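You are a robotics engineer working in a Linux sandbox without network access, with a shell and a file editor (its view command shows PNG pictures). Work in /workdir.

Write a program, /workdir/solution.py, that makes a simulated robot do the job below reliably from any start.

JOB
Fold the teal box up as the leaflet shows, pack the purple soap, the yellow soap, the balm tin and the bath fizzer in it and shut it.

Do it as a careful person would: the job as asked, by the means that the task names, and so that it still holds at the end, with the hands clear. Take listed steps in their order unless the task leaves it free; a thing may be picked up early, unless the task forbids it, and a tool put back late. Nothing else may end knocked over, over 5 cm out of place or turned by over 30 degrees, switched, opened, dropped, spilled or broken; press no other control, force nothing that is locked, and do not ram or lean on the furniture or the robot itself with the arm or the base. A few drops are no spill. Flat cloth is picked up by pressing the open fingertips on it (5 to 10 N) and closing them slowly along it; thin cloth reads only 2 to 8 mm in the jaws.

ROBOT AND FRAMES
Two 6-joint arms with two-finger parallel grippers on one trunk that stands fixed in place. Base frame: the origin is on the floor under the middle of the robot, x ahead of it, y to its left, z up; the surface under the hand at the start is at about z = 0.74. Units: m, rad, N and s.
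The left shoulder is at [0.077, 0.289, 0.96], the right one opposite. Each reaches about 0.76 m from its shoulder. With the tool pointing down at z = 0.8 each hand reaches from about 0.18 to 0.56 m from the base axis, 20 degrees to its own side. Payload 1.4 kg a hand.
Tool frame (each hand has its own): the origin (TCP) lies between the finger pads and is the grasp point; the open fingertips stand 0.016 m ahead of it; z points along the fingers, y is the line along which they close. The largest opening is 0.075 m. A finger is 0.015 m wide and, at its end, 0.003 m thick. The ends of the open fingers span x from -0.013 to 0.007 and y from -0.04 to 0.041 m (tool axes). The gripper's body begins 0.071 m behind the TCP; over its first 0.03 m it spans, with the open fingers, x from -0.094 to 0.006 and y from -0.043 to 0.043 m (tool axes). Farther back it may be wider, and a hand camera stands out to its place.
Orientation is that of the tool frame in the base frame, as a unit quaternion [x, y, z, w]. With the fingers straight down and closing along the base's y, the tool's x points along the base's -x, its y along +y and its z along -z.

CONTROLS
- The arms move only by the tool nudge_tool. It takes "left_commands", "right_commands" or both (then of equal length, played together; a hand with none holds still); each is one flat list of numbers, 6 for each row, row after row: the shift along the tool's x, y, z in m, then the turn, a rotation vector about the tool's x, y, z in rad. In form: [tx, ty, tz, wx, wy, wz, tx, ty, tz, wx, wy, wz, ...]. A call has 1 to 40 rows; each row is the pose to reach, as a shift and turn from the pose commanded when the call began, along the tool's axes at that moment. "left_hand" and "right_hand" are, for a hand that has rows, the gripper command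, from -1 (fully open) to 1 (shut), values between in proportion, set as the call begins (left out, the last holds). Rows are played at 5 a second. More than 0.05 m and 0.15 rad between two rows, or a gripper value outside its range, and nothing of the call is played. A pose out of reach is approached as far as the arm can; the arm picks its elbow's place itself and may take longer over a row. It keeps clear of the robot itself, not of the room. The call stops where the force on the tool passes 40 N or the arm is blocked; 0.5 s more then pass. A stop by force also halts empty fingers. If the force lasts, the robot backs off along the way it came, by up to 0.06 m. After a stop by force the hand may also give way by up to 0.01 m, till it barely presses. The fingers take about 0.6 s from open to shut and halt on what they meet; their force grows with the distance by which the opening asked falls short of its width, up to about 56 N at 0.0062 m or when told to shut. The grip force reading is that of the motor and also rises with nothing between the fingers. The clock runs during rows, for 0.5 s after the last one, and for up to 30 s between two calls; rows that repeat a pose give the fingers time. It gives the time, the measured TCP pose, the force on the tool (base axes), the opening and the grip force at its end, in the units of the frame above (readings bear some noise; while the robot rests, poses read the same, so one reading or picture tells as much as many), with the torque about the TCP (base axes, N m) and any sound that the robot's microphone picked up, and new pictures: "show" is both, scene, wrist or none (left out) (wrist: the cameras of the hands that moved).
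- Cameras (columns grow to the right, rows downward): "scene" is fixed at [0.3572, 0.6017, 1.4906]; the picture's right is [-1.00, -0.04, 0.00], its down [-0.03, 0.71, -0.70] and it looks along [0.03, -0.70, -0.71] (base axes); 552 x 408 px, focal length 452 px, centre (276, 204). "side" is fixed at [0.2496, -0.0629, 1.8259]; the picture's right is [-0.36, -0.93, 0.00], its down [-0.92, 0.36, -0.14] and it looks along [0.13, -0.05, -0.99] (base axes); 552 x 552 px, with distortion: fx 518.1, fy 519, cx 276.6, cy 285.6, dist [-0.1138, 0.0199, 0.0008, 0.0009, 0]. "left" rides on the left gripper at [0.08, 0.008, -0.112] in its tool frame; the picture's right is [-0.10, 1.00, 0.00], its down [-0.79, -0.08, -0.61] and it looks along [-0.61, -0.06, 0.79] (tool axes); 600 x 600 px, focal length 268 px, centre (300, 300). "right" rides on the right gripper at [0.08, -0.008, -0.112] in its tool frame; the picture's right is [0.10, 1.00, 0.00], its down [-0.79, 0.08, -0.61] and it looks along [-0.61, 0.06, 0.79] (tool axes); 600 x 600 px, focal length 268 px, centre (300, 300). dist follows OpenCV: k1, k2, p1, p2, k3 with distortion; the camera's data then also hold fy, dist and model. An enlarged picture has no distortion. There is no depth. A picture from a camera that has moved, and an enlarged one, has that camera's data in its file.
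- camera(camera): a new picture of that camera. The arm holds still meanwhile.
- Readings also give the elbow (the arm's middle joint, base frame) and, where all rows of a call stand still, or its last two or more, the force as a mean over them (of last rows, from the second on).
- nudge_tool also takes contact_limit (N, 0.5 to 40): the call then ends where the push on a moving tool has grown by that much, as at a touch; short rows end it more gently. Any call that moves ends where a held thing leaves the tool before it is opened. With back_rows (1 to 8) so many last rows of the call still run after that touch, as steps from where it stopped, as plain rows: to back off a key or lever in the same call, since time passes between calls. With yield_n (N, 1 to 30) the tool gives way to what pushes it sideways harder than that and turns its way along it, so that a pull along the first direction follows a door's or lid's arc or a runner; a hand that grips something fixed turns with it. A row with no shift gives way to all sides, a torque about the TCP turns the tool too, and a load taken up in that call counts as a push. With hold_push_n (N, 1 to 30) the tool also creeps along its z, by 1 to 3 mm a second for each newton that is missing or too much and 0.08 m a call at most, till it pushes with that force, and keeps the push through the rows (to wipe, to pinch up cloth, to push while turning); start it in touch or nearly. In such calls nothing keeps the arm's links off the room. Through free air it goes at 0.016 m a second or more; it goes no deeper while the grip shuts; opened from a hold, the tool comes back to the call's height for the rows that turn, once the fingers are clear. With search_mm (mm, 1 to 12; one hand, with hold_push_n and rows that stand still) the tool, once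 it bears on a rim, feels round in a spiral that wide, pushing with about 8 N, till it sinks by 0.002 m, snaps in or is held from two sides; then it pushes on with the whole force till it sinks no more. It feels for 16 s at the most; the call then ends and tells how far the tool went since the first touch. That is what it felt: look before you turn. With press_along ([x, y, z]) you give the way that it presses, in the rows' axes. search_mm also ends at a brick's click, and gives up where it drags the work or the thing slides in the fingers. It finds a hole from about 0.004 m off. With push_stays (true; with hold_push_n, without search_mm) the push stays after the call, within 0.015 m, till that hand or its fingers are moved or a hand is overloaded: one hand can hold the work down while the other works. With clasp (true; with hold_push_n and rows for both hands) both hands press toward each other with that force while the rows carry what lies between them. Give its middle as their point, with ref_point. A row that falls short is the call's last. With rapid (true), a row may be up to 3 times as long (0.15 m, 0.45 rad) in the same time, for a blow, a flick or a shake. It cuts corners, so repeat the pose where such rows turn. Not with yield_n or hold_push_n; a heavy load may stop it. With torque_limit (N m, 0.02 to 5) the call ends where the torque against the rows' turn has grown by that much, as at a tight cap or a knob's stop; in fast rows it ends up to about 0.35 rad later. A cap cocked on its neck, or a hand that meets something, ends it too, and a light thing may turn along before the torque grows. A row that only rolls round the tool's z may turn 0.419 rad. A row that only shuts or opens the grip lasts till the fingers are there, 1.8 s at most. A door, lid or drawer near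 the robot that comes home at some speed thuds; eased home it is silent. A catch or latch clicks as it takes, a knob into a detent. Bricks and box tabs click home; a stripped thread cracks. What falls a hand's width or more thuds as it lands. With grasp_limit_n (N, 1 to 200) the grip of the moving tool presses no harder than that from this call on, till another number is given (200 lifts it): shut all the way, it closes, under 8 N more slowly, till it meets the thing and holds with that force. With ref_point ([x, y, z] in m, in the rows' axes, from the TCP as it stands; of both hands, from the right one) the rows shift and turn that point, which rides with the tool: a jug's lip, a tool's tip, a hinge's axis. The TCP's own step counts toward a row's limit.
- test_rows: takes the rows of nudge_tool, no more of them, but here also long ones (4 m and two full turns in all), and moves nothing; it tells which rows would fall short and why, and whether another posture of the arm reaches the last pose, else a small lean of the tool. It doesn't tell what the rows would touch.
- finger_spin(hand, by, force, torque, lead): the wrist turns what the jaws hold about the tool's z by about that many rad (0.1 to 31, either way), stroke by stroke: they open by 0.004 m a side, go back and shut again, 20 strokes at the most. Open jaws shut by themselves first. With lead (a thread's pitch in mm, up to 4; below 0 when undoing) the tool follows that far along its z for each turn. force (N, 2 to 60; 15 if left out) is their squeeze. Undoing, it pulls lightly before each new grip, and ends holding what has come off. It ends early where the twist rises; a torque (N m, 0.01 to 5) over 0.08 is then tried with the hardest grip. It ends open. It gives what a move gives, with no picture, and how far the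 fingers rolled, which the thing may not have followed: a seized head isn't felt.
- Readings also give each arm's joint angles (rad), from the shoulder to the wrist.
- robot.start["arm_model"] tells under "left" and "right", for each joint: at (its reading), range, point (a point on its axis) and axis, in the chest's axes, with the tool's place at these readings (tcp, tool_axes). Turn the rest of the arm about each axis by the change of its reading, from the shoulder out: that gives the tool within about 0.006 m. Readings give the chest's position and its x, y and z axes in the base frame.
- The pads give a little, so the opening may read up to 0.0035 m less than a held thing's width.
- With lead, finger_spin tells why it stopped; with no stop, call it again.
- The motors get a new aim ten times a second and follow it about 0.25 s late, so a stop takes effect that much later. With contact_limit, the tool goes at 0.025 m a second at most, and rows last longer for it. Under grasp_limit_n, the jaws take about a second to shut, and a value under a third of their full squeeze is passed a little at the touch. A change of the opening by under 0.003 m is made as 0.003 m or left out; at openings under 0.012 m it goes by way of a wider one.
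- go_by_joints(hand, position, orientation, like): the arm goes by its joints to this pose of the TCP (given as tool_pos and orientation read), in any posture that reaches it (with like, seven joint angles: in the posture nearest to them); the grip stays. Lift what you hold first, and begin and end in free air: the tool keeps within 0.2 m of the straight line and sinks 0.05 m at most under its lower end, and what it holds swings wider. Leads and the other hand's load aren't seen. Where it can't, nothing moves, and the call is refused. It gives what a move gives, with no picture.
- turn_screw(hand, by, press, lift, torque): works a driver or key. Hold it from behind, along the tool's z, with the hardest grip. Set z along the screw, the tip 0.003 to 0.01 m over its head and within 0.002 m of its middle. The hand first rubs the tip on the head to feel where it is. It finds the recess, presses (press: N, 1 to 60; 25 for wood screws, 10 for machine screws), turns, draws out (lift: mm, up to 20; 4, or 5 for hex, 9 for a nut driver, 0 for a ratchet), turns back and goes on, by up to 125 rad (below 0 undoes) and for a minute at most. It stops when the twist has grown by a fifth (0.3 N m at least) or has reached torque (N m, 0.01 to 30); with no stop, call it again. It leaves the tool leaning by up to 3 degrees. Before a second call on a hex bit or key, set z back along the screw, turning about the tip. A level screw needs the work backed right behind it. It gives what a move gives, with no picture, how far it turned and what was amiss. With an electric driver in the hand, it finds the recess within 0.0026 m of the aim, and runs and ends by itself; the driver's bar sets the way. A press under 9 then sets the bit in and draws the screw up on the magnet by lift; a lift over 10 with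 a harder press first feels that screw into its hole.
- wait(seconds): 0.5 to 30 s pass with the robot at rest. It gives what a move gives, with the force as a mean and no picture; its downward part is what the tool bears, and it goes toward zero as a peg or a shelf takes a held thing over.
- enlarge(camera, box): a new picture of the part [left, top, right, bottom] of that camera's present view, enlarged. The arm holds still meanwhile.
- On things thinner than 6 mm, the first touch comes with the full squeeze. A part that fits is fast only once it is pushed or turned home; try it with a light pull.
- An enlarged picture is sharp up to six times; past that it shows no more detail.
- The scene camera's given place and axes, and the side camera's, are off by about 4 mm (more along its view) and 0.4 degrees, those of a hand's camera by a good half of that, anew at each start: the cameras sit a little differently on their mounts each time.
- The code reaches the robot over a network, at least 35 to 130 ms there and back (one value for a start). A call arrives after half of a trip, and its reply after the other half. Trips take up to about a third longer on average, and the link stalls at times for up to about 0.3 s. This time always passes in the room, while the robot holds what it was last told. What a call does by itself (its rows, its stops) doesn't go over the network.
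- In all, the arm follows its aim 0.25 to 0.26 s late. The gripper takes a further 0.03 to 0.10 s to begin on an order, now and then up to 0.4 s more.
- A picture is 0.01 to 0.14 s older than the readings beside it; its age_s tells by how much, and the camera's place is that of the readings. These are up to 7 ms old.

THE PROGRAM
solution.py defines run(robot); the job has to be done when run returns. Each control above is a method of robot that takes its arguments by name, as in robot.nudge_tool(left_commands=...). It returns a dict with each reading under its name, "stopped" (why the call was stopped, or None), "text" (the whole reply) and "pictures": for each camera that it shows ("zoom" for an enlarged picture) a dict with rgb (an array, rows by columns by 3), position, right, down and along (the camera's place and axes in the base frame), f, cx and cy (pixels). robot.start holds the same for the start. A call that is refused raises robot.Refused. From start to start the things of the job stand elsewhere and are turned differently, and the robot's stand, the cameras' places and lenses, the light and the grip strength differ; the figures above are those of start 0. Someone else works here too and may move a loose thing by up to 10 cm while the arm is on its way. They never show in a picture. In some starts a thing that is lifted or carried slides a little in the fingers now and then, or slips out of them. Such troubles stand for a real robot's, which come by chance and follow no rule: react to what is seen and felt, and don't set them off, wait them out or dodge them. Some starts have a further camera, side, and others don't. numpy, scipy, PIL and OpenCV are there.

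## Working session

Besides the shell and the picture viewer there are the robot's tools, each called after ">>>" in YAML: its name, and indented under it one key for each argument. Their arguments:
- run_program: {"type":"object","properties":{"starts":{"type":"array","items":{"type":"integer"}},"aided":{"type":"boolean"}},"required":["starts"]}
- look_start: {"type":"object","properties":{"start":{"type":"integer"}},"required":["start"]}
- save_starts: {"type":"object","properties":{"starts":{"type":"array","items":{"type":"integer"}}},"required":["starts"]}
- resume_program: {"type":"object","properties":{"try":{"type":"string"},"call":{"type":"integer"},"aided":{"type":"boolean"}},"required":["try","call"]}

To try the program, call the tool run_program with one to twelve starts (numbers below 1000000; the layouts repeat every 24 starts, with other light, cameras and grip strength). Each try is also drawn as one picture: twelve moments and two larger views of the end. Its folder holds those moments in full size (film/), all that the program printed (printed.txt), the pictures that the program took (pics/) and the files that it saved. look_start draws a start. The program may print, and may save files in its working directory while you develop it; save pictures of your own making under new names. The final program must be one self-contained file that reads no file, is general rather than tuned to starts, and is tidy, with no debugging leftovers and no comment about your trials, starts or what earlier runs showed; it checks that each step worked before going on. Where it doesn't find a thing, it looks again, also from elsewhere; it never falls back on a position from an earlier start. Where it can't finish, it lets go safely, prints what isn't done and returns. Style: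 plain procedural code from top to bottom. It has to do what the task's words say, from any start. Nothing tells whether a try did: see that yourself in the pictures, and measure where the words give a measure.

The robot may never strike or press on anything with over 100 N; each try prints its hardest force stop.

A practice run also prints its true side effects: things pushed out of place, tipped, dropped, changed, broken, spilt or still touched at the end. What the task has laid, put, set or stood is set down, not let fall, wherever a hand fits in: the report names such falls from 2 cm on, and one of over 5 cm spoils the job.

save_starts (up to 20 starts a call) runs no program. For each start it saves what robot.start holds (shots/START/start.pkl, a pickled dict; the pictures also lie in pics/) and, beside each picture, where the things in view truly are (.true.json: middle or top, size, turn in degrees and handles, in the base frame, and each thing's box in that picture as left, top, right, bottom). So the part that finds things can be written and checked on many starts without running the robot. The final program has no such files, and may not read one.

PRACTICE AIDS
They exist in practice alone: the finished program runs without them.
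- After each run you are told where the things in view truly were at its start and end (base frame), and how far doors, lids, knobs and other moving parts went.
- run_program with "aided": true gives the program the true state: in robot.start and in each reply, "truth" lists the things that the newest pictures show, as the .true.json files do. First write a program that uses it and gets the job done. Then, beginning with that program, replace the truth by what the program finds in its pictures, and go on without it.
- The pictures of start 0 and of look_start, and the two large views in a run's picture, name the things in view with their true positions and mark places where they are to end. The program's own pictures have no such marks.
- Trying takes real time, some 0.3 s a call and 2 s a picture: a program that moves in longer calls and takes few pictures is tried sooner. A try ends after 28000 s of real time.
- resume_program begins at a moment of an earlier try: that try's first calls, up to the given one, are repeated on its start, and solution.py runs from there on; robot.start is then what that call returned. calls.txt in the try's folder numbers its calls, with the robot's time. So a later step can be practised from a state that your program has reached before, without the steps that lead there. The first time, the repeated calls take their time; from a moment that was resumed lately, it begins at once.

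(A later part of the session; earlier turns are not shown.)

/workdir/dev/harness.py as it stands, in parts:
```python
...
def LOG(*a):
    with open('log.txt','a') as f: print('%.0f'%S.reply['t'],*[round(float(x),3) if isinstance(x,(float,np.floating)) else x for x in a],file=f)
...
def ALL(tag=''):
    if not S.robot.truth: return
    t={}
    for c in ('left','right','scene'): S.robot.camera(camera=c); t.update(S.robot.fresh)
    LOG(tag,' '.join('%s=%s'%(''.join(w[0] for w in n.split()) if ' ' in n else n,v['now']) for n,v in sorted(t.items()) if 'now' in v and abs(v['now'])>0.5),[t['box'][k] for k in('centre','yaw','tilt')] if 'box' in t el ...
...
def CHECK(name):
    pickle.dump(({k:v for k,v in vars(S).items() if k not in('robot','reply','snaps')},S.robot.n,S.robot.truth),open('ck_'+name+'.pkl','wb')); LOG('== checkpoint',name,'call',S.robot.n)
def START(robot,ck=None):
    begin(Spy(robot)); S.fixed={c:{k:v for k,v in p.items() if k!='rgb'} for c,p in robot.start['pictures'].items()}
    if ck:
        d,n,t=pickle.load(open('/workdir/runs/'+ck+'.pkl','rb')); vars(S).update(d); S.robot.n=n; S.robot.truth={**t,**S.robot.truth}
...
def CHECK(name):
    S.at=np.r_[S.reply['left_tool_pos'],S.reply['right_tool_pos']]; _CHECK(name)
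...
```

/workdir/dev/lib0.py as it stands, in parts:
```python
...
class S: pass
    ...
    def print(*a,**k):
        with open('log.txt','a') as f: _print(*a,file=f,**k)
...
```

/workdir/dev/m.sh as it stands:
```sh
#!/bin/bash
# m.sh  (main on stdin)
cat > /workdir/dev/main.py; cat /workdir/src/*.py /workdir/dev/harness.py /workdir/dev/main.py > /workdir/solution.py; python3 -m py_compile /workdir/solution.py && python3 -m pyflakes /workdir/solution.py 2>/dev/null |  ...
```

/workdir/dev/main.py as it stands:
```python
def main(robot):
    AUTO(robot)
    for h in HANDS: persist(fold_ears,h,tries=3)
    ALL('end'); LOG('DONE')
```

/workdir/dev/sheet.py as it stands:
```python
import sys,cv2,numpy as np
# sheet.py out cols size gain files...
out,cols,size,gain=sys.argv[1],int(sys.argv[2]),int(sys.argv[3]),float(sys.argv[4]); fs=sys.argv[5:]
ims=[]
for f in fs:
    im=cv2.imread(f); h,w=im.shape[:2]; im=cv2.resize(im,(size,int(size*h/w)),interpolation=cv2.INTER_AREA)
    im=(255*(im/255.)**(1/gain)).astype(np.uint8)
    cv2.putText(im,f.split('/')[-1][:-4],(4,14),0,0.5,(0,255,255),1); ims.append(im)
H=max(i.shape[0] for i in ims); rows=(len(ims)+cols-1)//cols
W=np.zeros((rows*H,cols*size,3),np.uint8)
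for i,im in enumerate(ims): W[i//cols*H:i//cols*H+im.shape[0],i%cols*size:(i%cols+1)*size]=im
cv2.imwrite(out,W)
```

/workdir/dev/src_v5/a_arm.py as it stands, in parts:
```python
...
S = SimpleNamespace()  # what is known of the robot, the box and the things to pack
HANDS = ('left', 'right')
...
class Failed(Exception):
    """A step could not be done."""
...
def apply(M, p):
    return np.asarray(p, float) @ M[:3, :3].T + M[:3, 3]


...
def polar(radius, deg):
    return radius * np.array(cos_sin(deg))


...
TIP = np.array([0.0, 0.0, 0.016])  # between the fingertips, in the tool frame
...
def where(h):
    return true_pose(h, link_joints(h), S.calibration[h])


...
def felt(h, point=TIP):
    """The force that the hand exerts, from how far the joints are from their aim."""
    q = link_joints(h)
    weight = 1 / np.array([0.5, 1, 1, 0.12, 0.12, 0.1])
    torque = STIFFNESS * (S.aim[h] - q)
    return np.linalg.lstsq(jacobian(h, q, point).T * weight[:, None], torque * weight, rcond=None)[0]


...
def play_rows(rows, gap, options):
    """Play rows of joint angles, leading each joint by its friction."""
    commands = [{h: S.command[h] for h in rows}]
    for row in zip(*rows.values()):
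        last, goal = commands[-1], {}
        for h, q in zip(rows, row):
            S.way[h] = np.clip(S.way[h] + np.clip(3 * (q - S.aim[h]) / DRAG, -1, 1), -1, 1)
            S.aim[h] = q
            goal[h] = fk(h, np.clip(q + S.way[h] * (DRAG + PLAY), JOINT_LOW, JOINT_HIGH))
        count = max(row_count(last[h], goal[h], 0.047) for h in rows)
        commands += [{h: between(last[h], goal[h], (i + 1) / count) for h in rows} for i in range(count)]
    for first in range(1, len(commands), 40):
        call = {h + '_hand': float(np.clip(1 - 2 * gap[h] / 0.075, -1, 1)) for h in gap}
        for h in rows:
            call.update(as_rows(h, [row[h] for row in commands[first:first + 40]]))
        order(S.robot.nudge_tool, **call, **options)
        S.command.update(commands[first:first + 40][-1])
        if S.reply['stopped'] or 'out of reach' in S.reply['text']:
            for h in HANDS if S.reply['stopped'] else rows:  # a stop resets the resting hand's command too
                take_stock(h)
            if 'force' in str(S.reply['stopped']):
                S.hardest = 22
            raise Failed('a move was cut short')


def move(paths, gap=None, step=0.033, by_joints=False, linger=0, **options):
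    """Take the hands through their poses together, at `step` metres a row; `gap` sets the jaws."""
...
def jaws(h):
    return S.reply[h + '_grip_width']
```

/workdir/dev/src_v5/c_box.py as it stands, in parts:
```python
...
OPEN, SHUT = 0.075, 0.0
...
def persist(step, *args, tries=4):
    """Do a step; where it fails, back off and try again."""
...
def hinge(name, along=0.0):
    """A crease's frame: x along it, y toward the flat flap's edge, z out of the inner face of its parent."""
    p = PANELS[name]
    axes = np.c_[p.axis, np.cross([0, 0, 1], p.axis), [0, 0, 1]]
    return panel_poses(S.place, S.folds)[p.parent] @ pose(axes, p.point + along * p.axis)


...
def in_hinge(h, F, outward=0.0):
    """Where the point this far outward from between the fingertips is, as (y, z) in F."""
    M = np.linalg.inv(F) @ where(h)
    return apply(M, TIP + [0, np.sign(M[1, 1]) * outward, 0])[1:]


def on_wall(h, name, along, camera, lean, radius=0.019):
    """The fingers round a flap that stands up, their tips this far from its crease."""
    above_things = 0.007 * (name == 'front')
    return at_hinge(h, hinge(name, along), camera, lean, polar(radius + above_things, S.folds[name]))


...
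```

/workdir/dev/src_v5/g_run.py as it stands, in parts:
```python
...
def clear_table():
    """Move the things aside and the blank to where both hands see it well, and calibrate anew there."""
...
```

View /workdir/runs/158_start138/film.png

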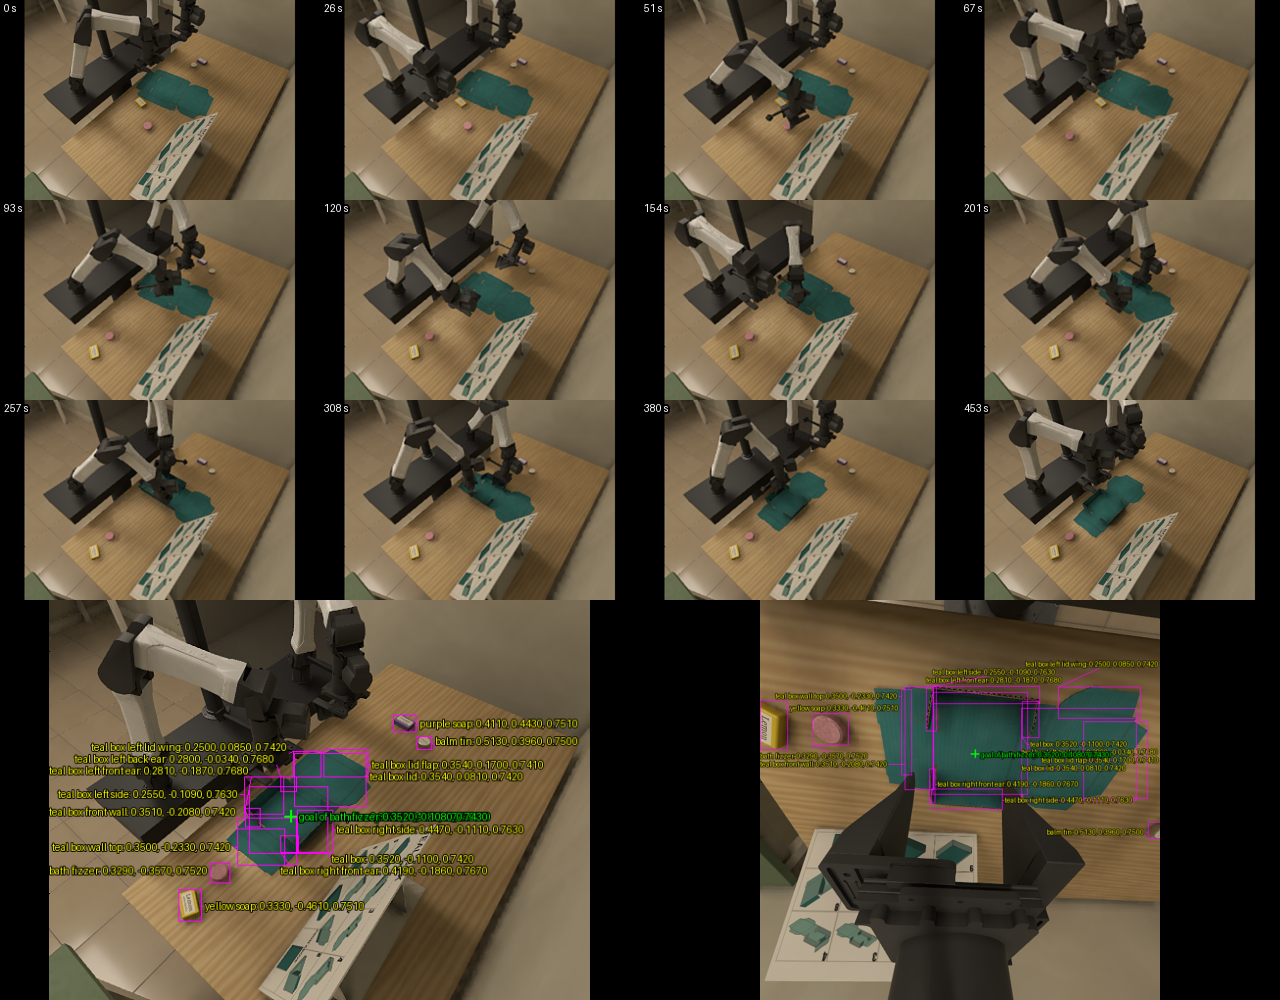

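```bash
cd /workdir && cp solution.py dev/final_v5.py && cat > solution.py <<'EOF'
import cv2
def run(robot):
    r=robot.start
    print('\n'.join(l for l in r['text'].split('\n') if 'elbow' not in l and 'chest' not in l and 'moment' not in l))
    for c in ('left','right'):
        p=robot.camera(camera=c)
        cv2.imwrite('now_%s.png'%c,p['pictures'][c]['rgb'][...,::-1])
EOF
sed -n '205,226p' runs/158_start138/calls.txt | tr '\n' ';'; echo;  sed -n '235,312p' runs/158_start137/calls.txt | sed 's/nudge_tool/n/' | tr '\n' ';'
```

```text
205 316.5 s nudge_tool;206 322.1 s nudge_tool;207 322.1 s camera;208 322.2 s camera;209 324.3 s nudge_tool;210 324.3 s camera;211 324.4 s camera;212 326.2 s nudge_tool;213 327.9 s nudge_tool;214 329.4 s nudge_tool;215 333.0 s nudge_tool;216 339.9 s nudge_tool;217 340.9 s nudge_tool;218 342.1 s nudge_tool;219 343.2 s nudge_tool;220 347.2 s nudge_tool;221 347.3 s camera;222 347.3 s camera;223 349.4 s nudge_tool;224 353.6 s nudge_tool;225 354.8 s nudge_tool;226 358.0 s nudge_tool;
235 361.3 s n;236 369.2 s n;237 373.9 s wait;238 377.1 s n;239 381.3 s n;240 382.5 s n;241 387.1 s n;242 391.8 s wait;243 394.3 s n;244 396.3 s n;245 401.9 s n;246 402.0 s camera;247 402.1 s camera;248 404.2 s n;249 404.3 s camera;250 404.5 s camera;251 406.2 s n;252 408.0 s n;253 409.5 s n;254 413.1 s n;255 420.1 s n;256 421.2 s n;257 422.4 s n;258 423.4 s n;259 427.5 s n;260 427.6 s camera;261 427.7 s camera;262 429.9 s n;263 433.7 s n;264 435.1 s n;265 439.1 s n;266 441.5 s n;267 444.6 s n;268 445.4 s n;269 446.8 s n;270 448.0 s n;271 452.1 s n;272 452.9 s go_by_joints;273 453.8 s go_by_joints;274 454.8 s n;275 454.9 s camera;276 455.0 s camera;277 457.1 s n;278 461.5 s n;279 462.8 s n;280 466.0 s n;281 469.0 s n;282 470.4 s n;283 471.7 s n;284 475.7 s n;285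 476.5 s go_by_joints;286 477.3 s go_by_joints;287 478.4 s n;288 478.5 s camera;289 478.6 s camera;290 480.4 s n;291 484.4 s n;292 486.0 s n;293 489.4 s n;294 490.2 s n;295 491.7 s n;296 492.9 s n;297 496.7 s n;298 497.6 s go_by_joints;299 498.4 s go_by_joints;300 499.4 s n;301 499.5 s camera;302 499.6 s camera;303 501.4 s n;304 505.2 s n;305 506.7 s n;306 510.1 s n;307 510.9 s n;308 512.3 s n;309 513.6 s n;310 517.4 s n;311 518.3 s go_by_joints;312 519.1 s go_by_joints;
```

>>> resume_program:
  try: "158_start138"
  call: 239

```text
start 138: the program ran to its end; ended at 380 s after 2 calls; force stops 0; side effects: none; picture: runs/159_start138/film.png
truly, at the start (base frame, m): teal box middle [0.351, 0.087, 0.741], turned -81.0 degrees; purple soap middle [0.411, 0.443, 0.751], turned -5.0 degrees; teal box inside top [0.352, 0.087, 0.743], turned -81.0 degrees; yellow soap middle [0.31, -0.097, 0.751], turned -9.0 degrees; balm tin middle [0.385, 0.37, 0.75], turned 179.0 degrees; bath fizzer middle [0.446, -0.19, 0.752], turned 85.0 degrees; teal box right front ear middle [0.27, -0.041, 0.741], turned to -0.0 degrees (shut 90.0, open 0.0); teal box front wall middle [0.254, 0.071, 0.741], turned to -0.0 degrees (shut 90.0, open 0.0); teal box wall top middle [0.229, 0.067, 0.741], turned to -0.0 degrees (shut 90.0, open 0.0); teal box inner wall middle [0.205, 0.063, 0.741], turned to 0.0 degrees (shut 90.0, open 0.0); teal box right side middle [0.369, -0.025, 0.741], turned to 0.0 degrees (shut 90.0, open 0.0); teal box left side middle [0.332, 0.198, 0.741], turned to 0.0 degrees (shut 90.0, open 0.0); teal box left front ear middle [0.233, 0.182, 0.741], turned to -0.0 degrees (shut 90.0, open 0.0); teal box left back ear middle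 [0.428, 0.214, 0.741], turned to 0.0 degrees (shut 90.0, open 0.0); teal box right back ear middle [0.465, -0.008, 0.741], turned to 0.0 degrees (shut 90.0, open 0.0); teal box back wall middle [0.448, 0.103, 0.741], turned to -0.0 degrees (shut 90.0, open 0.0)
truly, at the end (base frame, m): teal box middle [0.342, -0.073, 0.742], turned -1.0 degrees; purple soap middle [0.411, 0.443, 0.751], turned -5.0 degrees; teal box inside top [0.342, -0.071, 0.743], turned -1.0 degrees; yellow soap middle [0.333, -0.461, 0.751], turned -29.0 degrees; balm tin middle [0.513, 0.396, 0.75], turned 159.0 degrees; bath fizzer middle [0.329, -0.357, 0.752], turned 16.0 degrees; teal box left side middle [0.241, -0.071, 0.761], turned to 65.5 degrees (shut 90.0, open 0.0); teal box left back ear middle [0.265, 0.003, 0.771], turned to 85.3 degrees (shut 90.0, open 0.0); teal box left front ear middle [0.264, -0.149, 0.772], turned to 81.3 degrees (shut 90.0, open 0.0); teal box front wall middle [0.34, -0.171, 0.742], turned to 0.1 degrees (shut 90.0, open 0.0); teal box back wall middle [0.343, 0.025, 0.742], turned to -0.0 degrees (shut 90.0, open 0.0); teal box wall top middle [0.34, -0.196, 0.742], turned to -0.0 degrees (shut 90.0, open 0.0); teal box right front ear middle [0.409, -0.149, 0.767], turned to 86.0 degrees (shut 90.0, open 0.0); teal box inner wall middle [0.339, -0.221, 0.742], turned to -0.0 degrees (shut 90.0, open 0.0); teal box right back ear middle [0.414, 0.003, 0.767], turned to 81.6 degrees (shut 90.0, open 0.0); teal box right side middle [0.437, -0.074, 0.763], turned to 80.0 degrees (shut 90.0, open 0.0)
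truly, parts that move: teal box right front ear turns from 90 (shut) to 0 (open) degrees: -0 at the start, -2 to 149.5 on the way, 86 at the end; teal box front wall turns from 90 (shut) to 0 (open) degrees: -0 at the start, -0 to 0.3 on the way, 0.1 at the end; teal box wall top turns from 90 (shut) to 0 (open) degrees: -0 at the start, -0 to -0 on the way, -0 at the end; teal box inner wall turns from 90 (shut) to 0 (open) degrees: 0 at the start, 0 to 0 on the way, -0 at the end; teal box right side turns from 90 (shut) to 0 (open) degrees: 0 at the start, 0 to 135.3 on the way, 80 at the end; teal box left side turns from 90 (shut) to 0 (open) degrees: 0 at the start, 0 to 137.7 on the way, 65.5 at the end; teal box left front ear turns from 90 (shut) to 0 (open) degrees: -0 at the start, -6.9 to 141.4 on the way, 81.3 at the end; teal box left back ear turns from 90 (shut) to 0 (open) degrees: 0 at the start, -6.9 to 148 on the way, 85.3 at the end
t: 379.7
left_tool_pos: [0.3015, 0.2529, 0.9515]
left_orientation: [-0.024, 1.0, -0.007, 0.008]
left_ft_force: [4.6, -1.4, 1.5]
left_mean force: [3.86, -1.1, 1.47]
left_grip_width: 0.0748
left_finger_force: 0.1
left_joint angles: [0.15, 0.054, 0.0, 1.881, 1.189, 1.56, 0.199]
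right_tool_pos: [0.2535, -0.0721, 0.7723]
right_orientation: [-0.698, 0.716, 0.001, -0.006]
right_ft_force: [-0.9, -1.3, 1.7]
right_mean force: [0.13, -0.99, 1.91]
right_grip_width: 0.0
right_finger_force: 3.0
right_joint angles: [0.948, 0.536, 0.0, 2.039, 0.578, 1.567, -0.599]
right joints allow a turn about the tool's z of: [2.793, -0.524]
```

```bash
cd /workdir && python3 dev/sheet.py /tmp/s.png 2 600 1.6 runs/159_start138/now_left.png runs/159_start138/now_right.png; dev/m.sh <<'EOF'
def main(robot):
    START(robot)
    clear_table()
    for step in (crease_side, fold_side, fold_ears):
        for h in HANDS:
            persist(step, h, tries=6)
        CHECK(step.__name__)
    persist(crease_front); LOG('DONE')
_grip_wall = grip_wall
def grip_wall(force, h, *wall):
    move({h: on_wall(h, *wall, 0.08)}, {h: 0.034}, by_joints=True)
    F = hinge(wall[0])
    LOG('hover', h, wall, S.folds[wall[0]], in_hinge(h, F), polar(0.08, S.folds[wall[0]]), jaws(h)); ALL()
    move({h: on_wall(h, *wall)}, step=0.02)
    LOG('down', in_hinge(h, F), polar(0.019, S.folds[wall[0]]), jaws(h), felt(h).round(1), apply(where(h), TIP)); ALL()
    move({}, {h: SHUT}, linger=4, grasp_limit_n=force)
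    LOG('gripped', jaws(h), apply(where(h), TIP)); ALL()
    if not 0.001 < jaws(h) < 0.014:
        raise Failed('the card is not between the fingers')
EOF
```

```text
(no output)
```

View /tmp/s.png

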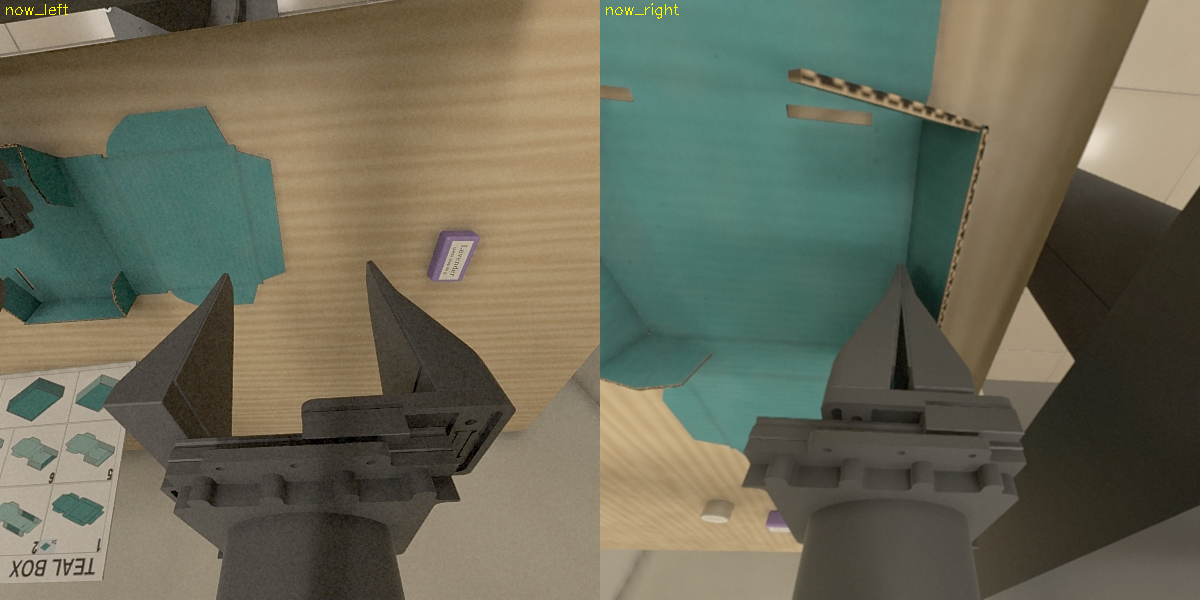

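>>> run_program:
  starts: [137,138]
  aided: true

```text
start 137: the program ran to its end; ended at 507 s after 356 calls; force stops 0; side effects: none; picture: runs/160_start137/film.png
truly, at the start (base frame, m): teal box middle [0.331, -0.127, 0.741], turned -67.0 degrees; purple soap middle [0.245, 0.113, 0.751], turned -143.0 degrees; teal box inside top [0.333, -0.127, 0.743], turned -67.0 degrees; yellow soap middle [0.316, -0.412, 0.751], turned -83.0 degrees; balm tin middle [0.395, 0.201, 0.75], turned -34.0 degrees; bath fizzer middle [0.465, -0.37, 0.752], turned -128.0 degrees; teal box left side middle [0.287, -0.023, 0.741], turned to 0.0 degrees (shut 90.0, open 0.0); teal box left back ear middle [0.377, 0.015, 0.741], turned to 0.0 degrees (shut 90.0, open 0.0); teal box left front ear middle [0.195, -0.062, 0.741], turned to -0.0 degrees (shut 90.0, open 0.0); teal box right front ear middle [0.283, -0.27, 0.741], turned to -0.0 degrees (shut 90.0, open 0.0); teal box left lid wing middle [0.47, 0.043, 0.741], turned to 0.0 degrees (shut 90.0, open 0.0); teal box back wall middle [0.422, -0.089, 0.741], turned to -0.0 degrees (shut 90.0, open 0.0); teal box front wall middle [0.241, -0.166, 0.741], turned to -0.0 degrees (shut 90.0, open 0.0); teal box right side middle [0.375, -0.231, 0.741], turned to 0.0 degrees (shut 90.0, open 0.0); teal box wall top middle [0.218, -0.175, 0.741], turned to -0.0 degrees (shut 90.0, open 0.0); teal box inner wall middle [0.195, -0.185, 0.741], turned to -0.0 degrees (shut 90.0, open 0.0)
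truly, at the end (base frame, m): teal box middle [0.376, -0.06, 0.742], turned 1.0 degrees; purple soap middle [0.427, 0.44, 0.751], turned -151.0 degrees; teal box inside top [0.376, -0.058, 0.743], turned 1.0 degrees; yellow soap middle [0.327, -0.356, 0.751], turned 1.0 degrees; balm tin middle [0.33, 0.44, 0.75], turned 18.0 degrees; bath fizzer middle [0.327, -0.458, 0.752], turned -65.0 degrees; teal box left front ear middle [0.309, -0.138, 0.767], turned to 83.0 degrees (shut 90.0, open 0.0); teal box left side middle [0.281, -0.062, 0.763], turned to 79.7 degrees (shut 90.0, open 0.0); teal box left lid wing middle [0.268, 0.132, 0.742], turned to 0.0 degrees (shut 90.0, open 0.0); teal box wall top middle [0.379, -0.182, 0.752], turned to 0.1 degrees (shut 90.0, open 0.0); teal box inner wall middle [0.38, -0.206, 0.758], turned to -0.0 degrees (shut 90.0, open 0.0); teal box front wall middle [0.378, -0.158, 0.746], turned to 13.1 degrees (shut 90.0, open 0.0); teal box left back ear middle [0.303, 0.014, 0.767], turned to 84.3 degrees (shut 90.0, open 0.0); teal box lid middle [0.371, 0.131, 0.741], turned to 0.3 degrees (shut 90.0, open 0.0); teal box lid flap middle [0.369, 0.22, 0.742], turned to 0.4 degrees (shut 90.0, open 0.0); teal box right front ear middle [0.446, -0.133, 0.767], turned to 86.8 degrees (shut 90.0, open 0.0)
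truly, parts that move: teal box left side turns from 90 (shut) to 0 (open) degrees: 0 at the start, 0 to 136.5 on the way, 79.7 at the end; teal box left back ear turns from 90 (shut) to 0 (open) degrees: 0 at the start, -4.4 to 146.3 on the way, 84.3 at the end; teal box left front ear turns from 90 (shut) to 0 (open) degrees: -0 at the start, -4.5 to 144.9 on the way, 83 at the end; teal box right front ear turns from 90 (shut) to 0 (open) degrees: -0 at the start, -2.8 to 152.1 on the way, 86.8 at the end; teal box left lid wing turns from 90 (shut) to 0 (open) degrees: 0 at the start, 0 to 0 on the way, 0 at the end; teal box back wall turns from 90 (shut) to 0 (open) degrees: -0 at the start, -1.1 to -0 on the way, -0.4 at the end; teal box front wall turns from 90 (shut) to 0 (open) degrees: -0 at the start, -0 to 36 on the way, 13.1 at the end; teal box right side turns from 90 (shut) to 0 (open) degrees: 0 at the start, 0 to 135.7 on the way, 80.4 at the end

start 138: the program ran to its end; ended at 404 s after 298 calls; force stops 0; side effects: none; picture: runs/160_start138/film.png
truly, at the start (base frame, m): teal box middle [0.351, 0.087, 0.741], turned -81.0 degrees; purple soap middle [0.411, 0.443, 0.751], turned -5.0 degrees; teal box inside top [0.352, 0.087, 0.743], turned -81.0 degrees; yellow soap middle [0.31, -0.097, 0.751], turned -9.0 degrees; balm tin middle [0.385, 0.37, 0.75], turned 179.0 degrees; bath fizzer middle [0.446, -0.19, 0.752], turned 85.0 degrees; teal box right front ear middle [0.27, -0.041, 0.741], turned to -0.0 degrees (shut 90.0, open 0.0); teal box front wall middle [0.254, 0.071, 0.741], turned to -0.0 degrees (shut 90.0, open 0.0); teal box wall top middle [0.229, 0.067, 0.741], turned to -0.0 degrees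 (shut 90.0, open 0.0); teal box inner wall middle [0.205, 0.063, 0.741], turned to 0.0 degrees (shut 90.0, open 0.0); teal box right side middle [0.369, -0.025, 0.741], turned to 0.0 degrees (shut 90.0, open 0.0); teal box left side middle [0.332, 0.198, 0.741], turned to 0.0 degrees (shut 90.0, open 0.0); teal box left front ear middle [0.233, 0.182, 0.741], turned to -0.0 degrees (shut 90.0, open 0.0); teal box left back ear middle [0.428, 0.214, 0.741], turned to 0.0 degrees (shut 90.0, open 0.0); teal box right back ear middle [0.465, -0.008, 0.741], turned to 0.0 degrees (shut 90.0, open 0.0); teal box back wall middle [0.448, 0.103, 0.741], turned to -0.0 degrees (shut 90.0, open 0.0)
truly, at the end (base frame, m): teal box middle [0.367, -0.062, 0.742], turned 1.0 degrees; purple soap middle [0.411, 0.443, 0.751], turned -5.0 degrees; teal box inside top [0.367, -0.06, 0.743], turned 1.0 degrees; yellow soap middle [0.331, -0.459, 0.751], turned -30.0 degrees; balm tin middle [0.513, 0.396, 0.75], turned 145.0 degrees; bath fizzer middle [0.328, -0.359, 0.752], turned 3.0 degrees; teal box left front ear middle [0.3, -0.141, 0.767], turned to 80.4 degrees (shut 90.0, open 0.0); teal box left side middle [0.272, -0.064, 0.763], turned to 79.8 degrees (shut 90.0, open 0.0); teal box left lid wing middle [0.26, 0.13, 0.742], turned to 0.3 degrees (shut 90.0, open 0.0); teal box wall top middle [0.37, -0.184, 0.751], turned to 0.2 degrees (shut 90.0, open 0.0); teal box lid middle [0.363, 0.13, 0.742], turned to 0.1 degrees (shut 90.0, open 0.0); teal box front wall middle [0.369, -0.159, 0.746], turned to 12.2 degrees (shut 90.0, open 0.0); teal box inner wall middle [0.37, -0.207, 0.757], turned to 0.1 degrees (shut 90.0, open 0.0); teal box left back ear middle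 [0.294, 0.012, 0.767], turned to 85.3 degrees (shut 90.0, open 0.0); teal box lid flap middle [0.361, 0.218, 0.741], turned to 0.0 degrees (shut 90.0, open 0.0); teal box right front ear middle [0.437, -0.136, 0.767], turned to 84.5 degrees (shut 90.0, open 0.0)
truly, parts that move: teal box right front ear turns from 90 (shut) to 0 (open) degrees: -0 at the start, -2.9 to 147.9 on the way, 84.5 at the end; teal box front wall turns from 90 (shut) to 0 (open) degrees: -0 at the start, -0 to 34.7 on the way, 12.2 at the end; teal box wall top turns from 90 (shut) to 0 (open) degrees: -0 at the start, -0 to 0.2 on the way, 0.2 at the end; teal box inner wall turns from 90 (shut) to 0 (open) degrees: 0 at the start, 0 to 0.1 on the way, 0.1 at the end; teal box right side turns from 90 (shut) to 0 (open) degrees: 0 at the start, 0 to 135.8 on the way, 80.5 at the end; teal box left side turns from 90 (shut) to 0 (open) degrees: 0 at the start, 0 to 136.5 on the way, 79.8 at the end; teal box left front ear turns from 90 (shut) to 0 (open) degrees: -0 at the start, -4.5 to 140.6 on the way, 80.4 at the end; teal box left back ear turns from 90 (shut) to 0 (open) degrees: 0 at the start, -4.5 to 148 on the way, 85.3 at the end
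```

```bash
cd /workdir && for s in 137 138; do echo "# $s"; awk '/checkpoint fold_ears/{f=1} f' runs/160_start$s/log.txt | cut -c1-220; done
```

```text
# 137
448 == checkpoint fold_ears call 309
451 found [ 0.3855  0.0863 -0.0645] {'left side': 76, 'right side': 75, 'front': 0}
451 drag right [ 0.3793 -0.0099  0.7757] 13.396
455 hover right ('right side', 0, np.float64(176.30180286305125), 0) 75.005 [0.0203 0.0788] [0.0207 0.0773] 0.035
455  lbe=84.4 lfe=83.6 rbe=85.7 rfe=87.4 rs=73.0 [[0.384, 0.085, 0.742], -94.0, 0]
457 down [0.0065 0.0156] [0.0049 0.0184] 0.035 [ 0.5 -0.   0.7] [ 0.3757 -0.0113  0.757 ]
457  lbe=84.4 lfe=83.6 ls=74.5 rbe=85.7 rfe=87.4 rs=73.0 [[0.384, 0.085, 0.742], -94.0, 0]
461 gripped 0.003 [ 0.3779 -0.0057  0.7576]
461  lbe=84.4 lfe=83.6 ls=74.5 rbe=85.7 rfe=87.4 rs=89.2 [[0.384, 0.083, 0.742], -94.0, 0]
475 found [ 0.3754 -0.0544  1.579 ] {'left side': 80, 'right side': 80, 'front': 1}
482 hover left ('left side', 0.04, 90, np.float64(10.418453809932359)) 79.582 [0.015  0.0781] [0.0145 0.0787] 0.034
482  lbe=84.4 lfe=83.5 ls=74.5 rfe=87.3 rs=80.5 [[0.375, -0.056, 0.742], 0.0, 0]
483 down [0.0029 0.0172] [0.0034 0.0187] 0.034 [-0.5  0.   0.9] [ 0.2807 -0.0134  0.7585]
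483  lbe=84.4 lfe=83.5 ls=74.5 rfe=87.3 rs=80.5 [[0.375, -0.056, 0.742], 0.0, 0]
487 gripped 0.003 [ 0.2813 -0.012   0.7558]
487  lbe=84.4 lfe=83.5 ls=80.0 rfe=87.3 rs=80.4 [[0.375, -0.057, 0.742], 0.0, 0]
495 tipped fw=36.0
506 found [ 0.3833 -0.0604  1.6087] {'front': 12}
506 DONE
# 138
350 == checkpoint fold_ears call 251
352 found [0.3765 0.076  0.0044] {'left side': 75, 'right side': 74, 'front': 0}
352 drag right [ 0.377  -0.0184  0.7755] 15.951
356 hover right ('right side', 0, np.float64(180.2546948698635), -8) 74.314 [0.0198 0.0782] [0.0216 0.077 ] 0.034
356  lbe=85.4 lfe=80.9 rbe=81.2 rfe=85.1 rs=73.6 [[0.374, 0.076, 0.742], -90.0, 0]
357 down [0.0045 0.0173] [0.0051 0.0183] 0.034 [0.2 0.1 0.3] [ 0.3761 -0.02    0.7586]
357  lbe=85.4 lfe=80.9 ls=74.9 rbe=81.2 rfe=85.1 rs=73.6 [[0.374, 0.076, 0.742], -90.0, 0]
361 gripped 0.003 [ 0.3796 -0.0109  0.7605]
361  lbe=85.4 lfe=80.9 ls=74.9 rbe=81.2 rfe=85.1 rs=92.1 [[0.375, 0.081, 0.743], -89.0, 1]
375 found [ 0.3677 -0.0578  1.5758] {'left side': 80, 'right side': 80, 'front': 1}
381 hover left ('left side', 0.04, 90, np.float64(9.81720798568034)) 80.183 [0.0142 0.0787] [0.0136 0.0788] 0.034
381  lbe=85.3 lfe=80.8 ls=74.9 rfe=85.1 rs=80.6 [[0.368, -0.058, 0.742], 0.0, 0]
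382 down [0.0047 0.0177] [0.0032 0.0187] 0.034 [ 0.  -0.  -0.2] [ 0.2712 -0.0173  0.7591]
382  lbe=85.3 lfe=80.8 ls=74.9 rfe=85.1 rs=80.6 [[0.368, -0.058, 0.742], 0.0, 0]
386 gripped 0.003 [ 0.2731 -0.0152  0.7571]
386  lbe=85.3 lfe=80.8 ls=79.9 rfe=85.0 rs=80.5 [[0.366, -0.058, 0.742], 0.0, 0]
394 tipped fw=34.7
404 found [ 0.3738 -0.0635  1.6027] {'front': 12}
404 DONE
```

```bash
cd /workdir && cat dev/campos.py dev/pic2call.py; sed -n 1,329p src/b_see.py
```

```text
import json,glob,sys,numpy as np
run,h,a,b=sys.argv[1],sys.argv[2],int(sys.argv[3]),int(sys.argv[4])
out=[]
for f in sorted(glob.glob(f'/workdir/runs/{run}/pics/*_{h}.json')):
    n=int(f.split('/')[-1][:3])
    if a<=n<=b:
        d=json.load(open(f)); out.append('%d:%s'%(n,','.join('%.0f'%(1000*x) for x in d['position'])))
print(' '.join(out))
import sys,glob
run,a,b=sys.argv[1],int(sys.argv[2]),int(sys.argv[3])
pics=sorted(int(f.split('/')[-1].split('_')[0]) for f in glob.glob(f'/workdir/runs/{run}/pics/*.png')); pics=[p for p in pics if p>0]
calls=[l.split() for l in open(f'/workdir/runs/{run}/calls.txt')]
cams=[c for c in calls if c[3] in('camera','enlarge')]
m=dict(zip(pics,cams)); i,j=int(m[a][0]),int(m[b][0])
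print(len(pics),len(cams),' '.join('%s:%.1f%s'%(c[0],float(c[1])-float(p[1]),'' if c[3]=='nudge_tool' else c[3][:3]) for p,c in zip(calls[i-2:j],calls[i-1:j])))


# ---------------------------------------------------------------- the box as a model
# Box frame: origin in the middle of the base, on the card's middle plane; x toward the lid, y to the left.

HALF = 0.00135  # half the card's thickness


def mirrored(points):
    return points + [(x, -y) for x, y in points[::-1]]


def panel(parent, point, axis, corners):
    """A panel of the flat blank (given in mm) with points along the edges of both its faces."""
    p = np.array(corners) / 1000
    if np.sum(p[:, 0] * np.roll(p[:, 1], -1) - p[:, 1] * np.roll(p[:, 0], -1)) < 0:
        p = p[::-1]
    rim, along = [], []
    for a, b in zip(p, np.roll(p, -1, 0)):
        length = np.linalg.norm(b - a)
        count = max(1, round(length / 0.005))
        for z in (HALF, -HALF):
            rim += [[*(a + (b - a) * (i + 0.5) / count), z] for i in range(count)]
            along += [[*((b - a) / length), 0]] * count
    grid = np.mgrid[-0.17:0.3:0.014, -0.133:0.135:0.014].reshape(2, -1).T
    face = [[*g, 0] for g in grid if cv2.pointPolygonTest(np.float32(p * 1000), tuple(g * 1000), False) > 0]
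    return SimpleNamespace(parent=parent, point=np.array([*point, 0]) / 1000, axis=np.array([*axis, 0.0]),
                           corners=p, rim=np.array(rim), along=np.array(along), face=np.array(face).reshape(-1, 3))


def blank():
    panels = {
        'base': panel(None, (0, 0), (1, 0), mirrored([(-76.5, 91.5), (76.5, 91.5)])),
        'front': panel('base', (-76.5, 0), (0, 1), mirrored([(-119.5, 92.5), (-76.5, 92.5)])),
        'top': panel('front', (-119.5, 0), (0, 1), mirrored([(-126.5, 92.5), (-119.5, 92.5)])),
        'inner': panel('top', (-126.5, 0), (0, 1), mirrored(
            [(-167.5, 34), (-170.5, 34), (-170.5, 66.5), (-167.5, 66.5), (-167.5, 85.5), (-126.5, 88.5)])),
        'back': panel('base', (76.5, 0), (0, -1), mirrored([(76.5, 91.5), (120.5, 91.5)])),
        'lid': panel('back', (120.5, 0), (0, -1), mirrored([(120.5, 88), (263.5, 88)])),
        'tuck': panel('lid', (263.5, 0), (0, -1), mirrored([(263.5, 82), (298.6, 70.5)]))}
    wall = [(-74.4, 91.5), (74.4, 91.5), (74.4, 134.4), (-74.4, 134.4)]
    wing = [(126.5, 88), (127.5, 94), (132, 101), (142.5, 109), (164, 122), (243.6, 122), (257, 88)]
    for h, s in SIGN.items():
        panels[h + ' side'] = panel('base', (0, 91.5 * s), (s, 0), [(x, s * y) for x, y in wall])
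        for name, end, tip in ((' front ear', -1, 129.2), (' back ear', 1, 124)):
            ear = [(73.3, 95), (tip, 95), (tip, 122), (tip - 20.4, 132.6), (73.3, 132.6)]
            panels[h + name] = panel(h + ' side', (73.3 * end, 0), (0, -end), [(end * x, s * y) for x, y in ear])
        panels[h + ' wing'] = panel('lid', (0, 88 * s), (s, 0), [(x, s * y) for x, y in wing])
    return panels


PANELS = blank()


def box_frame(place=None):
    x, y, yaw = S.place if place is None else place
    return pose(turn([0, 0, yaw]), [x, y, TABLE + HALF])


def panel_poses(place, folds):
    poses = {'base': box_frame(place)}
    for name, p in PANELS.items():
        if p.parent:
            R = turn(p.axis * np.radians(folds.get(name, 0)))
            poses[name] = poses[p.parent] @ pose(R, p.point - R @ p.point)
    return poses


# ---------------------------------------------------------------- pictures

GRIPPER = np.s_[380:, 105:525]  # the part of a hand camera's picture that shows the gripper's body


def make_view(h, picture):
    """A hand camera's picture, colour-balanced on the card and sorted into card, background and the rest."""
    rgb = cv2.GaussianBlur(picture['rgb'].astype(np.float32), (0, 0), 0.7)
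    total = rgb.sum(2) + 12
    card = ((rgb[..., 1] - rgb[..., 0]) / total > 0.12) & ((rgb[..., 2] - rgb[..., 0]) / total > 0.08)
    if h not in S.balance and card.sum() > 3000:
        S.balance[h] = np.float32([40, 80, 74] / np.median(rgb[card], 0))
    rgb *= S.balance.get(h, 1)
    red, green, blue = cv2.split(rgb)
    total = red + green + blue + 12
    teal = np.minimum(green - red, 1.3 * (blue - red)) / total
    clear = (teal < 0.03) & ((((red - blue) / total > 0.125) & (total > 100)) | (total > 260))
    clear[GRIPPER] = False
    given = pose(np.c_[picture['right'], picture['down'], picture['along']], picture['position'])
    return SimpleNamespace(hand=h, rgb=rgb, red=red, teal=teal, clear=np.float32(clear),
                           vote=np.float32(teal > 0.1) - clear, f=picture['f'],
                           centre=np.array([picture['cx'], picture['cy']]), q=link_joints(h),
                           mount=np.linalg.inv(reading(h)) @ given, error=np.zeros(6))


def take_views(hands=HANDS):
    return [make_view(h, S.robot.camera(camera=h)['pictures'][h]) for h in hands]


def camera_pose(view, calibration=None):
    c = S.calibration[view.hand] if calibration is None else calibration
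    return nudged(true_pose(view.hand, view.q, c) @ pose(turn(c[12:]), c[9:12]) @ view.mount, view.error)


def nudged(C, e):
    return pose(turn(e[3:]) @ C[:3, :3], C[:3, 3] + e[:3])


def project(view, C, points):
    d = (points - C[:3, 3]) @ C[:3, :3]
    return d[..., :2] / np.maximum(d[..., 2:], 0.001) * view.f + view.centre


def lookup(image, uv):
    u, v = np.float32(uv[..., 0] - 0.5), np.float32(uv[..., 1] - 0.5)
    return cv2.remap(image, u, v, cv2.INTER_LINEAR, borderMode=cv2.BORDER_CONSTANT)


def in_front(corners, near=0.02):
    """The part of a polygon, in camera axes, that lies in front of the camera."""
    if corners[:, 2].min() >= near:
        return corners
    kept = []
    for a, b in zip(corners, np.roll(corners, -1, 0)):
        if a[2] >= near:
            kept.append(a)
        if (a[2] >= near) != (b[2] >= near):
            kept.append(a + (b - a) * (near - a[2]) / (b[2] - a[2]))
    return np.array(kept)


def silhouette(view, C, poses):
    mask = np.zeros(view.red.shape, np.uint8)
    inverse = np.linalg.inv(C)
    for name, M in poses.items():
        A = inverse @ M
        for z in (HALF, -HALF):
            d = in_front(PANELS[name].corners @ A[:3, :2].T + z * A[:3, 2] + A[:3, 3])
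            if len(d) > 2:
                uv = d[:, :2] / d[:, 2:] * view.f + view.centre - 0.5
                cv2.fillPoly(mask, [np.int32(np.round(uv * 16))], 1, shift=4)
    return mask


def find_edges(view, C, poses, reach):
    """For points on the model's outline: their panel, their place on it, the edge seen near by, its normal."""
    names = list(poses)
    which = np.concatenate([[i] * len(PANELS[n].rim) for i, n in enumerate(names)])
    local = np.concatenate([PANELS[n].rim for n in names])
    points = np.concatenate([apply(poses[n], PANELS[n].rim) for n in names])
    twins = np.concatenate([apply(poses[n], PANELS[n].rim * [1, 1, -1]) for n in names])
    along = np.concatenate([PANELS[n].along @ poses[n][:3, :3].T for n in names])
    uv = project(view, C, points)
    t = project(view, C, points + 0.001 * along) - uv
    normal = np.c_[t[:, 1], -t[:, 0]] / (np.linalg.norm(t, axis=1, keepdims=True) + 1e-12)
    mask = silhouette(view, C, poses)
    size = np.array(mask.shape[::-1])

    def covered(distance):
        q = np.clip(uv + distance * normal, 0, size - 1).astype(int)
        return mask[q[:, 1], q[:, 0]] > 0

    normal[covered(2) & ~covered(-2)] *= -1
    keep = covered(-2) & ~covered(2) & ~covered(5) & ~covered(8) & (uv > 4).all(1) & (uv < size - 4).all(1)
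    keep &= ((points - C[:3, 3]) @ C[:3, 2] > 0.03) & (((project(view, C, twins) - uv) * normal).sum(1) <= 0)
    which, local, uv, normal = which[keep], local[keep], uv[keep], normal[keep]
    if not keep.any():
        return which, local, uv, normal
    s = np.arange(-reach - 9, reach + 5)
    line = uv[:, None] + s[None, :, None] * normal[:, None]
    teal, clear, red = (lookup(image, line) for image in (view.teal, view.clear, view.red))
    k = np.arange(9, len(s) - 4)
    good = (np.max([teal[:, k - d] for d in (2, 3, 5, 7, 9)], 0) > 0.1) & (clear[:, k - 3] < 0.5)
    good &= (clear[:, k + 3] > 0.5) & (clear[:, k + 4] > 0.5)
    rise = np.pad(red[:, 2:] - red[:, :-2], ((0, 0), (1, 1)))
    score = good * rise[:, k] * np.exp(-0.5 * (s[k] / (reach + 1)) ** 2)
    row, best = np.arange(len(uv)), k[score.argmax(1)]
    a, b, c = rise[row, best - 1], rise[row, best], rise[row, best + 1]
    offset = s[best] + np.clip(0.5 * (a - c) / np.minimum(a - 2 * b + c, -1e-3), -1, 1)
    found = score.max(1) > 5
    return which[found], local[found], (uv + offset[:, None] * normal)[found], normal[found]


def pose_stack(state, hinges):
    folds = {**S.folds, **dict(zip(hinges, np.degrees(state[3:])))}
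    return panel_poses(state[:3], folds)


def fit(views, hinges=(), spread=(0.01, 0.01, 0.06), calibrate=None, reaches=(20, 14, 9, 6, 4, 3)):
    """Fit the box's place, the given hinges and, if a prior is given, the arms' calibration to the outline."""
    n = 3 + len(hinges)
    x = np.concatenate([S.place, np.radians([S.folds[k] for k in hinges]), *S.calibration.values(),
                        np.zeros(6 * len(views))])
    sigma = np.concatenate([spread, np.full(len(hinges), 0.15), *[calibrate or [1e-7] * 15] * 2,
                            ([0.0012] * 3 + [0.004] * 3) * len(views)])
    start = x.copy()
    for view in views:
        view.error = np.zeros(6)
    for reach in reaches:
        poses = pose_stack(x[:n], hinges)
        edges = [find_edges(view, camera_pose(view), poses, reach) for view in views]
        for _ in range(2):
            stacks = [np.array(list(pose_stack(x[:n] + d, hinges).values())) for d in [0, *1e-5 * np.eye(n)]]
            H, g = np.diag(sigma ** -2.0), (x - start) / sigma ** 2
            for i, (view, (which, local, uv, normal)) in enumerate(zip(views, edges)):
                C = camera_pose(view)
                points = [np.einsum('nij,nj->ni', A[which, :3, :3], local) + A[which, :3, 3] for A in stacks]
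                cameras = [nudged(C, d) for d in 1e-5 * np.eye(6)]
                columns = [*range(n), *range(n + 30 + 6 * i, n + 36 + 6 * i)]
                if calibrate:
                    cameras += [camera_pose(view, S.calibration[view.hand] + d) for d in 1e-5 * np.eye(15)]
                    columns += list(n + 15 * HANDS.index(view.hand) + np.arange(15))
                seen = [project(view, C, p) for p in points] + [project(view, D, points[0]) for D in cameras]
                misses = ((np.array(seen) - uv) * normal).sum(2)
                J, scale = (misses[1:] - misses[0]).T / 1e-5, max(0.7, reach / 4)
                weight = 1 / (scale ** 2 + misses[0] ** 2)
                H[np.ix_(columns, columns)] += J.T @ (J * weight[:, None])
                g[columns] += J.T @ (weight * misses[0])
                view.matches = int(np.sum(np.abs(misses[0]) < 1))
            x = x - np.linalg.solve(H, g)
            S.calibration = {h: x[n + 15 * i:n + 15 * i + 15] for i, h in enumerate(HANDS)}
            for i, view in enumerate(views):
                view.error = x[n + 30 + 6 * i:n + 36 + 6 * i]
    S.place = x[:3]
    S.folds.update(zip(hinges, np.degrees(x[3:n])))


def agreement(views):
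    """The share of the model's silhouette, as far as it isn't hidden, in which card is seen."""
    poses = panel_poses(S.place, S.folds)
    inside = [cv2.erode(silhouette(v, camera_pose(v), poses), np.ones((11, 11), np.uint8)) > 0 for v in views]
    votes = np.concatenate([cv2.medianBlur(np.uint8(v.vote + 1), 15)[mask] - 1.0 for v, mask in zip(views, inside)])
    return 1 - np.sum(votes < 0) / (np.sum(votes != 0) + 500)


def search_place(views, reach, swing):
    """Coarse search for the box's place round the one last known."""
    poses = panel_poses((0, 0, 0), S.folds)
    for view in views:
        view.error = np.zeros(6)
    points = np.concatenate([apply(poses[n], PANELS[n].face) for n in PANELS])
    for step in (0.02, 0.006):
        shifts = np.mgrid[-reach:reach + 1e-6:step, -reach:reach + 1e-6:step].reshape(2, -1).T + S.place[:2]
        best = []
        for yaw in S.place[2] + np.arange(-swing, swing + 1e-6, 5 * step):
            trial = points @ turn([0, 0, yaw]).T + np.c_[shifts, np.zeros(len(shifts))][:, None]
            score = sum(lookup(v.vote, project(v, camera_pose(v), trial)).sum(1) for v in views)
            best.append((score.max(), *shifts[score.argmax()], yaw))
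        S.place = np.array(max(best)[1:])
        reach, swing = 0.024, 0.12


def cover(views, folds):
    """The pixels of card, less those of background, within the silhouette of the box folded like this."""
    poses = panel_poses(S.place, folds)
    return sum(np.sum(v.vote[silhouette(v, camera_pose(v), poses) > 0]) for v in views)


def search_folds(views, hinges):
    """Coarse search for the angles of these hinges, leaning to the expected ones."""
    expected = dict(S.folds)
    for name in list(hinges) * min(2, len(hinges)):
        S.folds[name] = max([expected[name], *range(0, 121, 6)],
                            key=lambda angle: cover(views, {**S.folds, name: angle}) - 1.5 * abs(angle - expected[name]))


def mask_things(view):
    """Take the things to pack and the inside of the tray out of a view, so that they aren't mistaken for the table."""
    shapes = [(THINGS[name].flat * [1.3, 1.4, 1]) @ turn([0, 0, yaw]).T + [x, y, TABLE]
              for name, (x, y, yaw) in S.things.items()]
    if S.folds['inner'] > 45:
        shapes.append(apply(box_frame(), outline(0.14, 0.17, 0.005, (0.022,))))
    inverse = np.linalg.inv(camera_pose(view))
    for points in shapes:
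        d = in_front(apply(inverse, np.r_[points, points - [0, 0, 0.02]]))
        if len(d) > 2:
            hull = cv2.convexHull(np.int32(d[:, :2] / d[:, 2:] * view.f + view.centre))
            cv2.fillConvexPoly(view.clear, hull, 0)
    view.vote = np.float32(view.teal > 0.1) - view.clear


def locate(views, hinges=()):
    """Update the box's place and these hinges from the views; False if the model doesn't match them."""
    place, folds, fits = S.place, dict(S.folds), {}
    for view in views:
        mask_things(view)
    for reach, swing in ((0, 0), (0.06, 0.3), (0.16, 0.8)):
        S.place, S.folds = place, dict(folds)
        if reach:
            search_place(views, reach, swing)
        fit(views, reaches=(20, 14, 9))
        search_folds(views, hinges)
        fit(views, hinges, reaches=(14, 9, 6, 4, 3))
        share, matches = agreement(views), sum(v.matches for v in views)
        if share > 0.95 and matches > 60:
            fits[matches] = S.place, S.folds
            if share > 0.985:
                break
    S.place, S.folds = fits[max(fits)] if fits else (place, folds)
    return bool(fits)


def mount_error(views):
    """How far the camera is from its given place on the hand, judged by where it shows the open fingertips."""
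    view = views[0]
    finger = np.mean([v.vote != 0 for v in views], 0) < 0.4
    tips = []
    for u, v in project(view, view.mount, np.array([[0.006, 0.039, 0.016], [0.006, -0.039, 0.016]])).astype(int):
        rows, columns = np.nonzero(finger[v - 12:v + 25, u - 15:u + 15])
        if len(rows) < 60:
            return np.zeros(3)
        tips.append([u - 14.5 + np.average(columns, weights=np.clip(rows[30] + 1 - rows, 0, None)),
                     v - 11.5 + rows[:30].mean()])
    rays = np.c_[(tips - view.centre) / view.f, [1, 1]] @ view.mount[:3, :3].T
    rays /= rays[:, 2:]
    seen = view.mount[:3, 3] + rays.mean(0) * 0.078 / (rays[0, 1] - rays[1, 1])
    return np.clip([0.0046, -0.0002, 0.0113] - seen, -0.007, 0.007)


def calibrate(views, yaw):
    """Find the flat blank, turned about like this, and with it as the target each arm's joint, base and camera errors."""
    S.place, S.folds = np.array([0.45 - 0.065 * np.cos(yaw), 0.0, yaw]), {name: 0.0 for name in PANELS}
    S.calibration = {h: np.zeros(15) for h in HANDS}
    for h in HANDS:
        S.calibration[h][9:12] = mount_error([v for v in views if v.hand == h])
    search_place(views[:4], 0.2, 1.6)
    prior = [0.012, 0.006, 0.006, 0.07, 0.035, 0.06] + [0.0015] * 3 + [0.001] * 3 + [0.004] * 3
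    fit(views, spread=(0.03, 0.03, 0.2), calibrate=prior, reaches=(70, 60, 50, 45, 40, 35, 30, 25, 18, 12, 8, 5, 4, 3))
    LOG('calibrated', S.place, np.median([agreement([v]) for v in views]), np.median([v.matches for v in views]))
    matches = min(np.median([v.matches for v in views if v.hand == h]) for h in HANDS)
    return np.median([agreement([v]) for v in views]) > 0.99 and matches > 70
```

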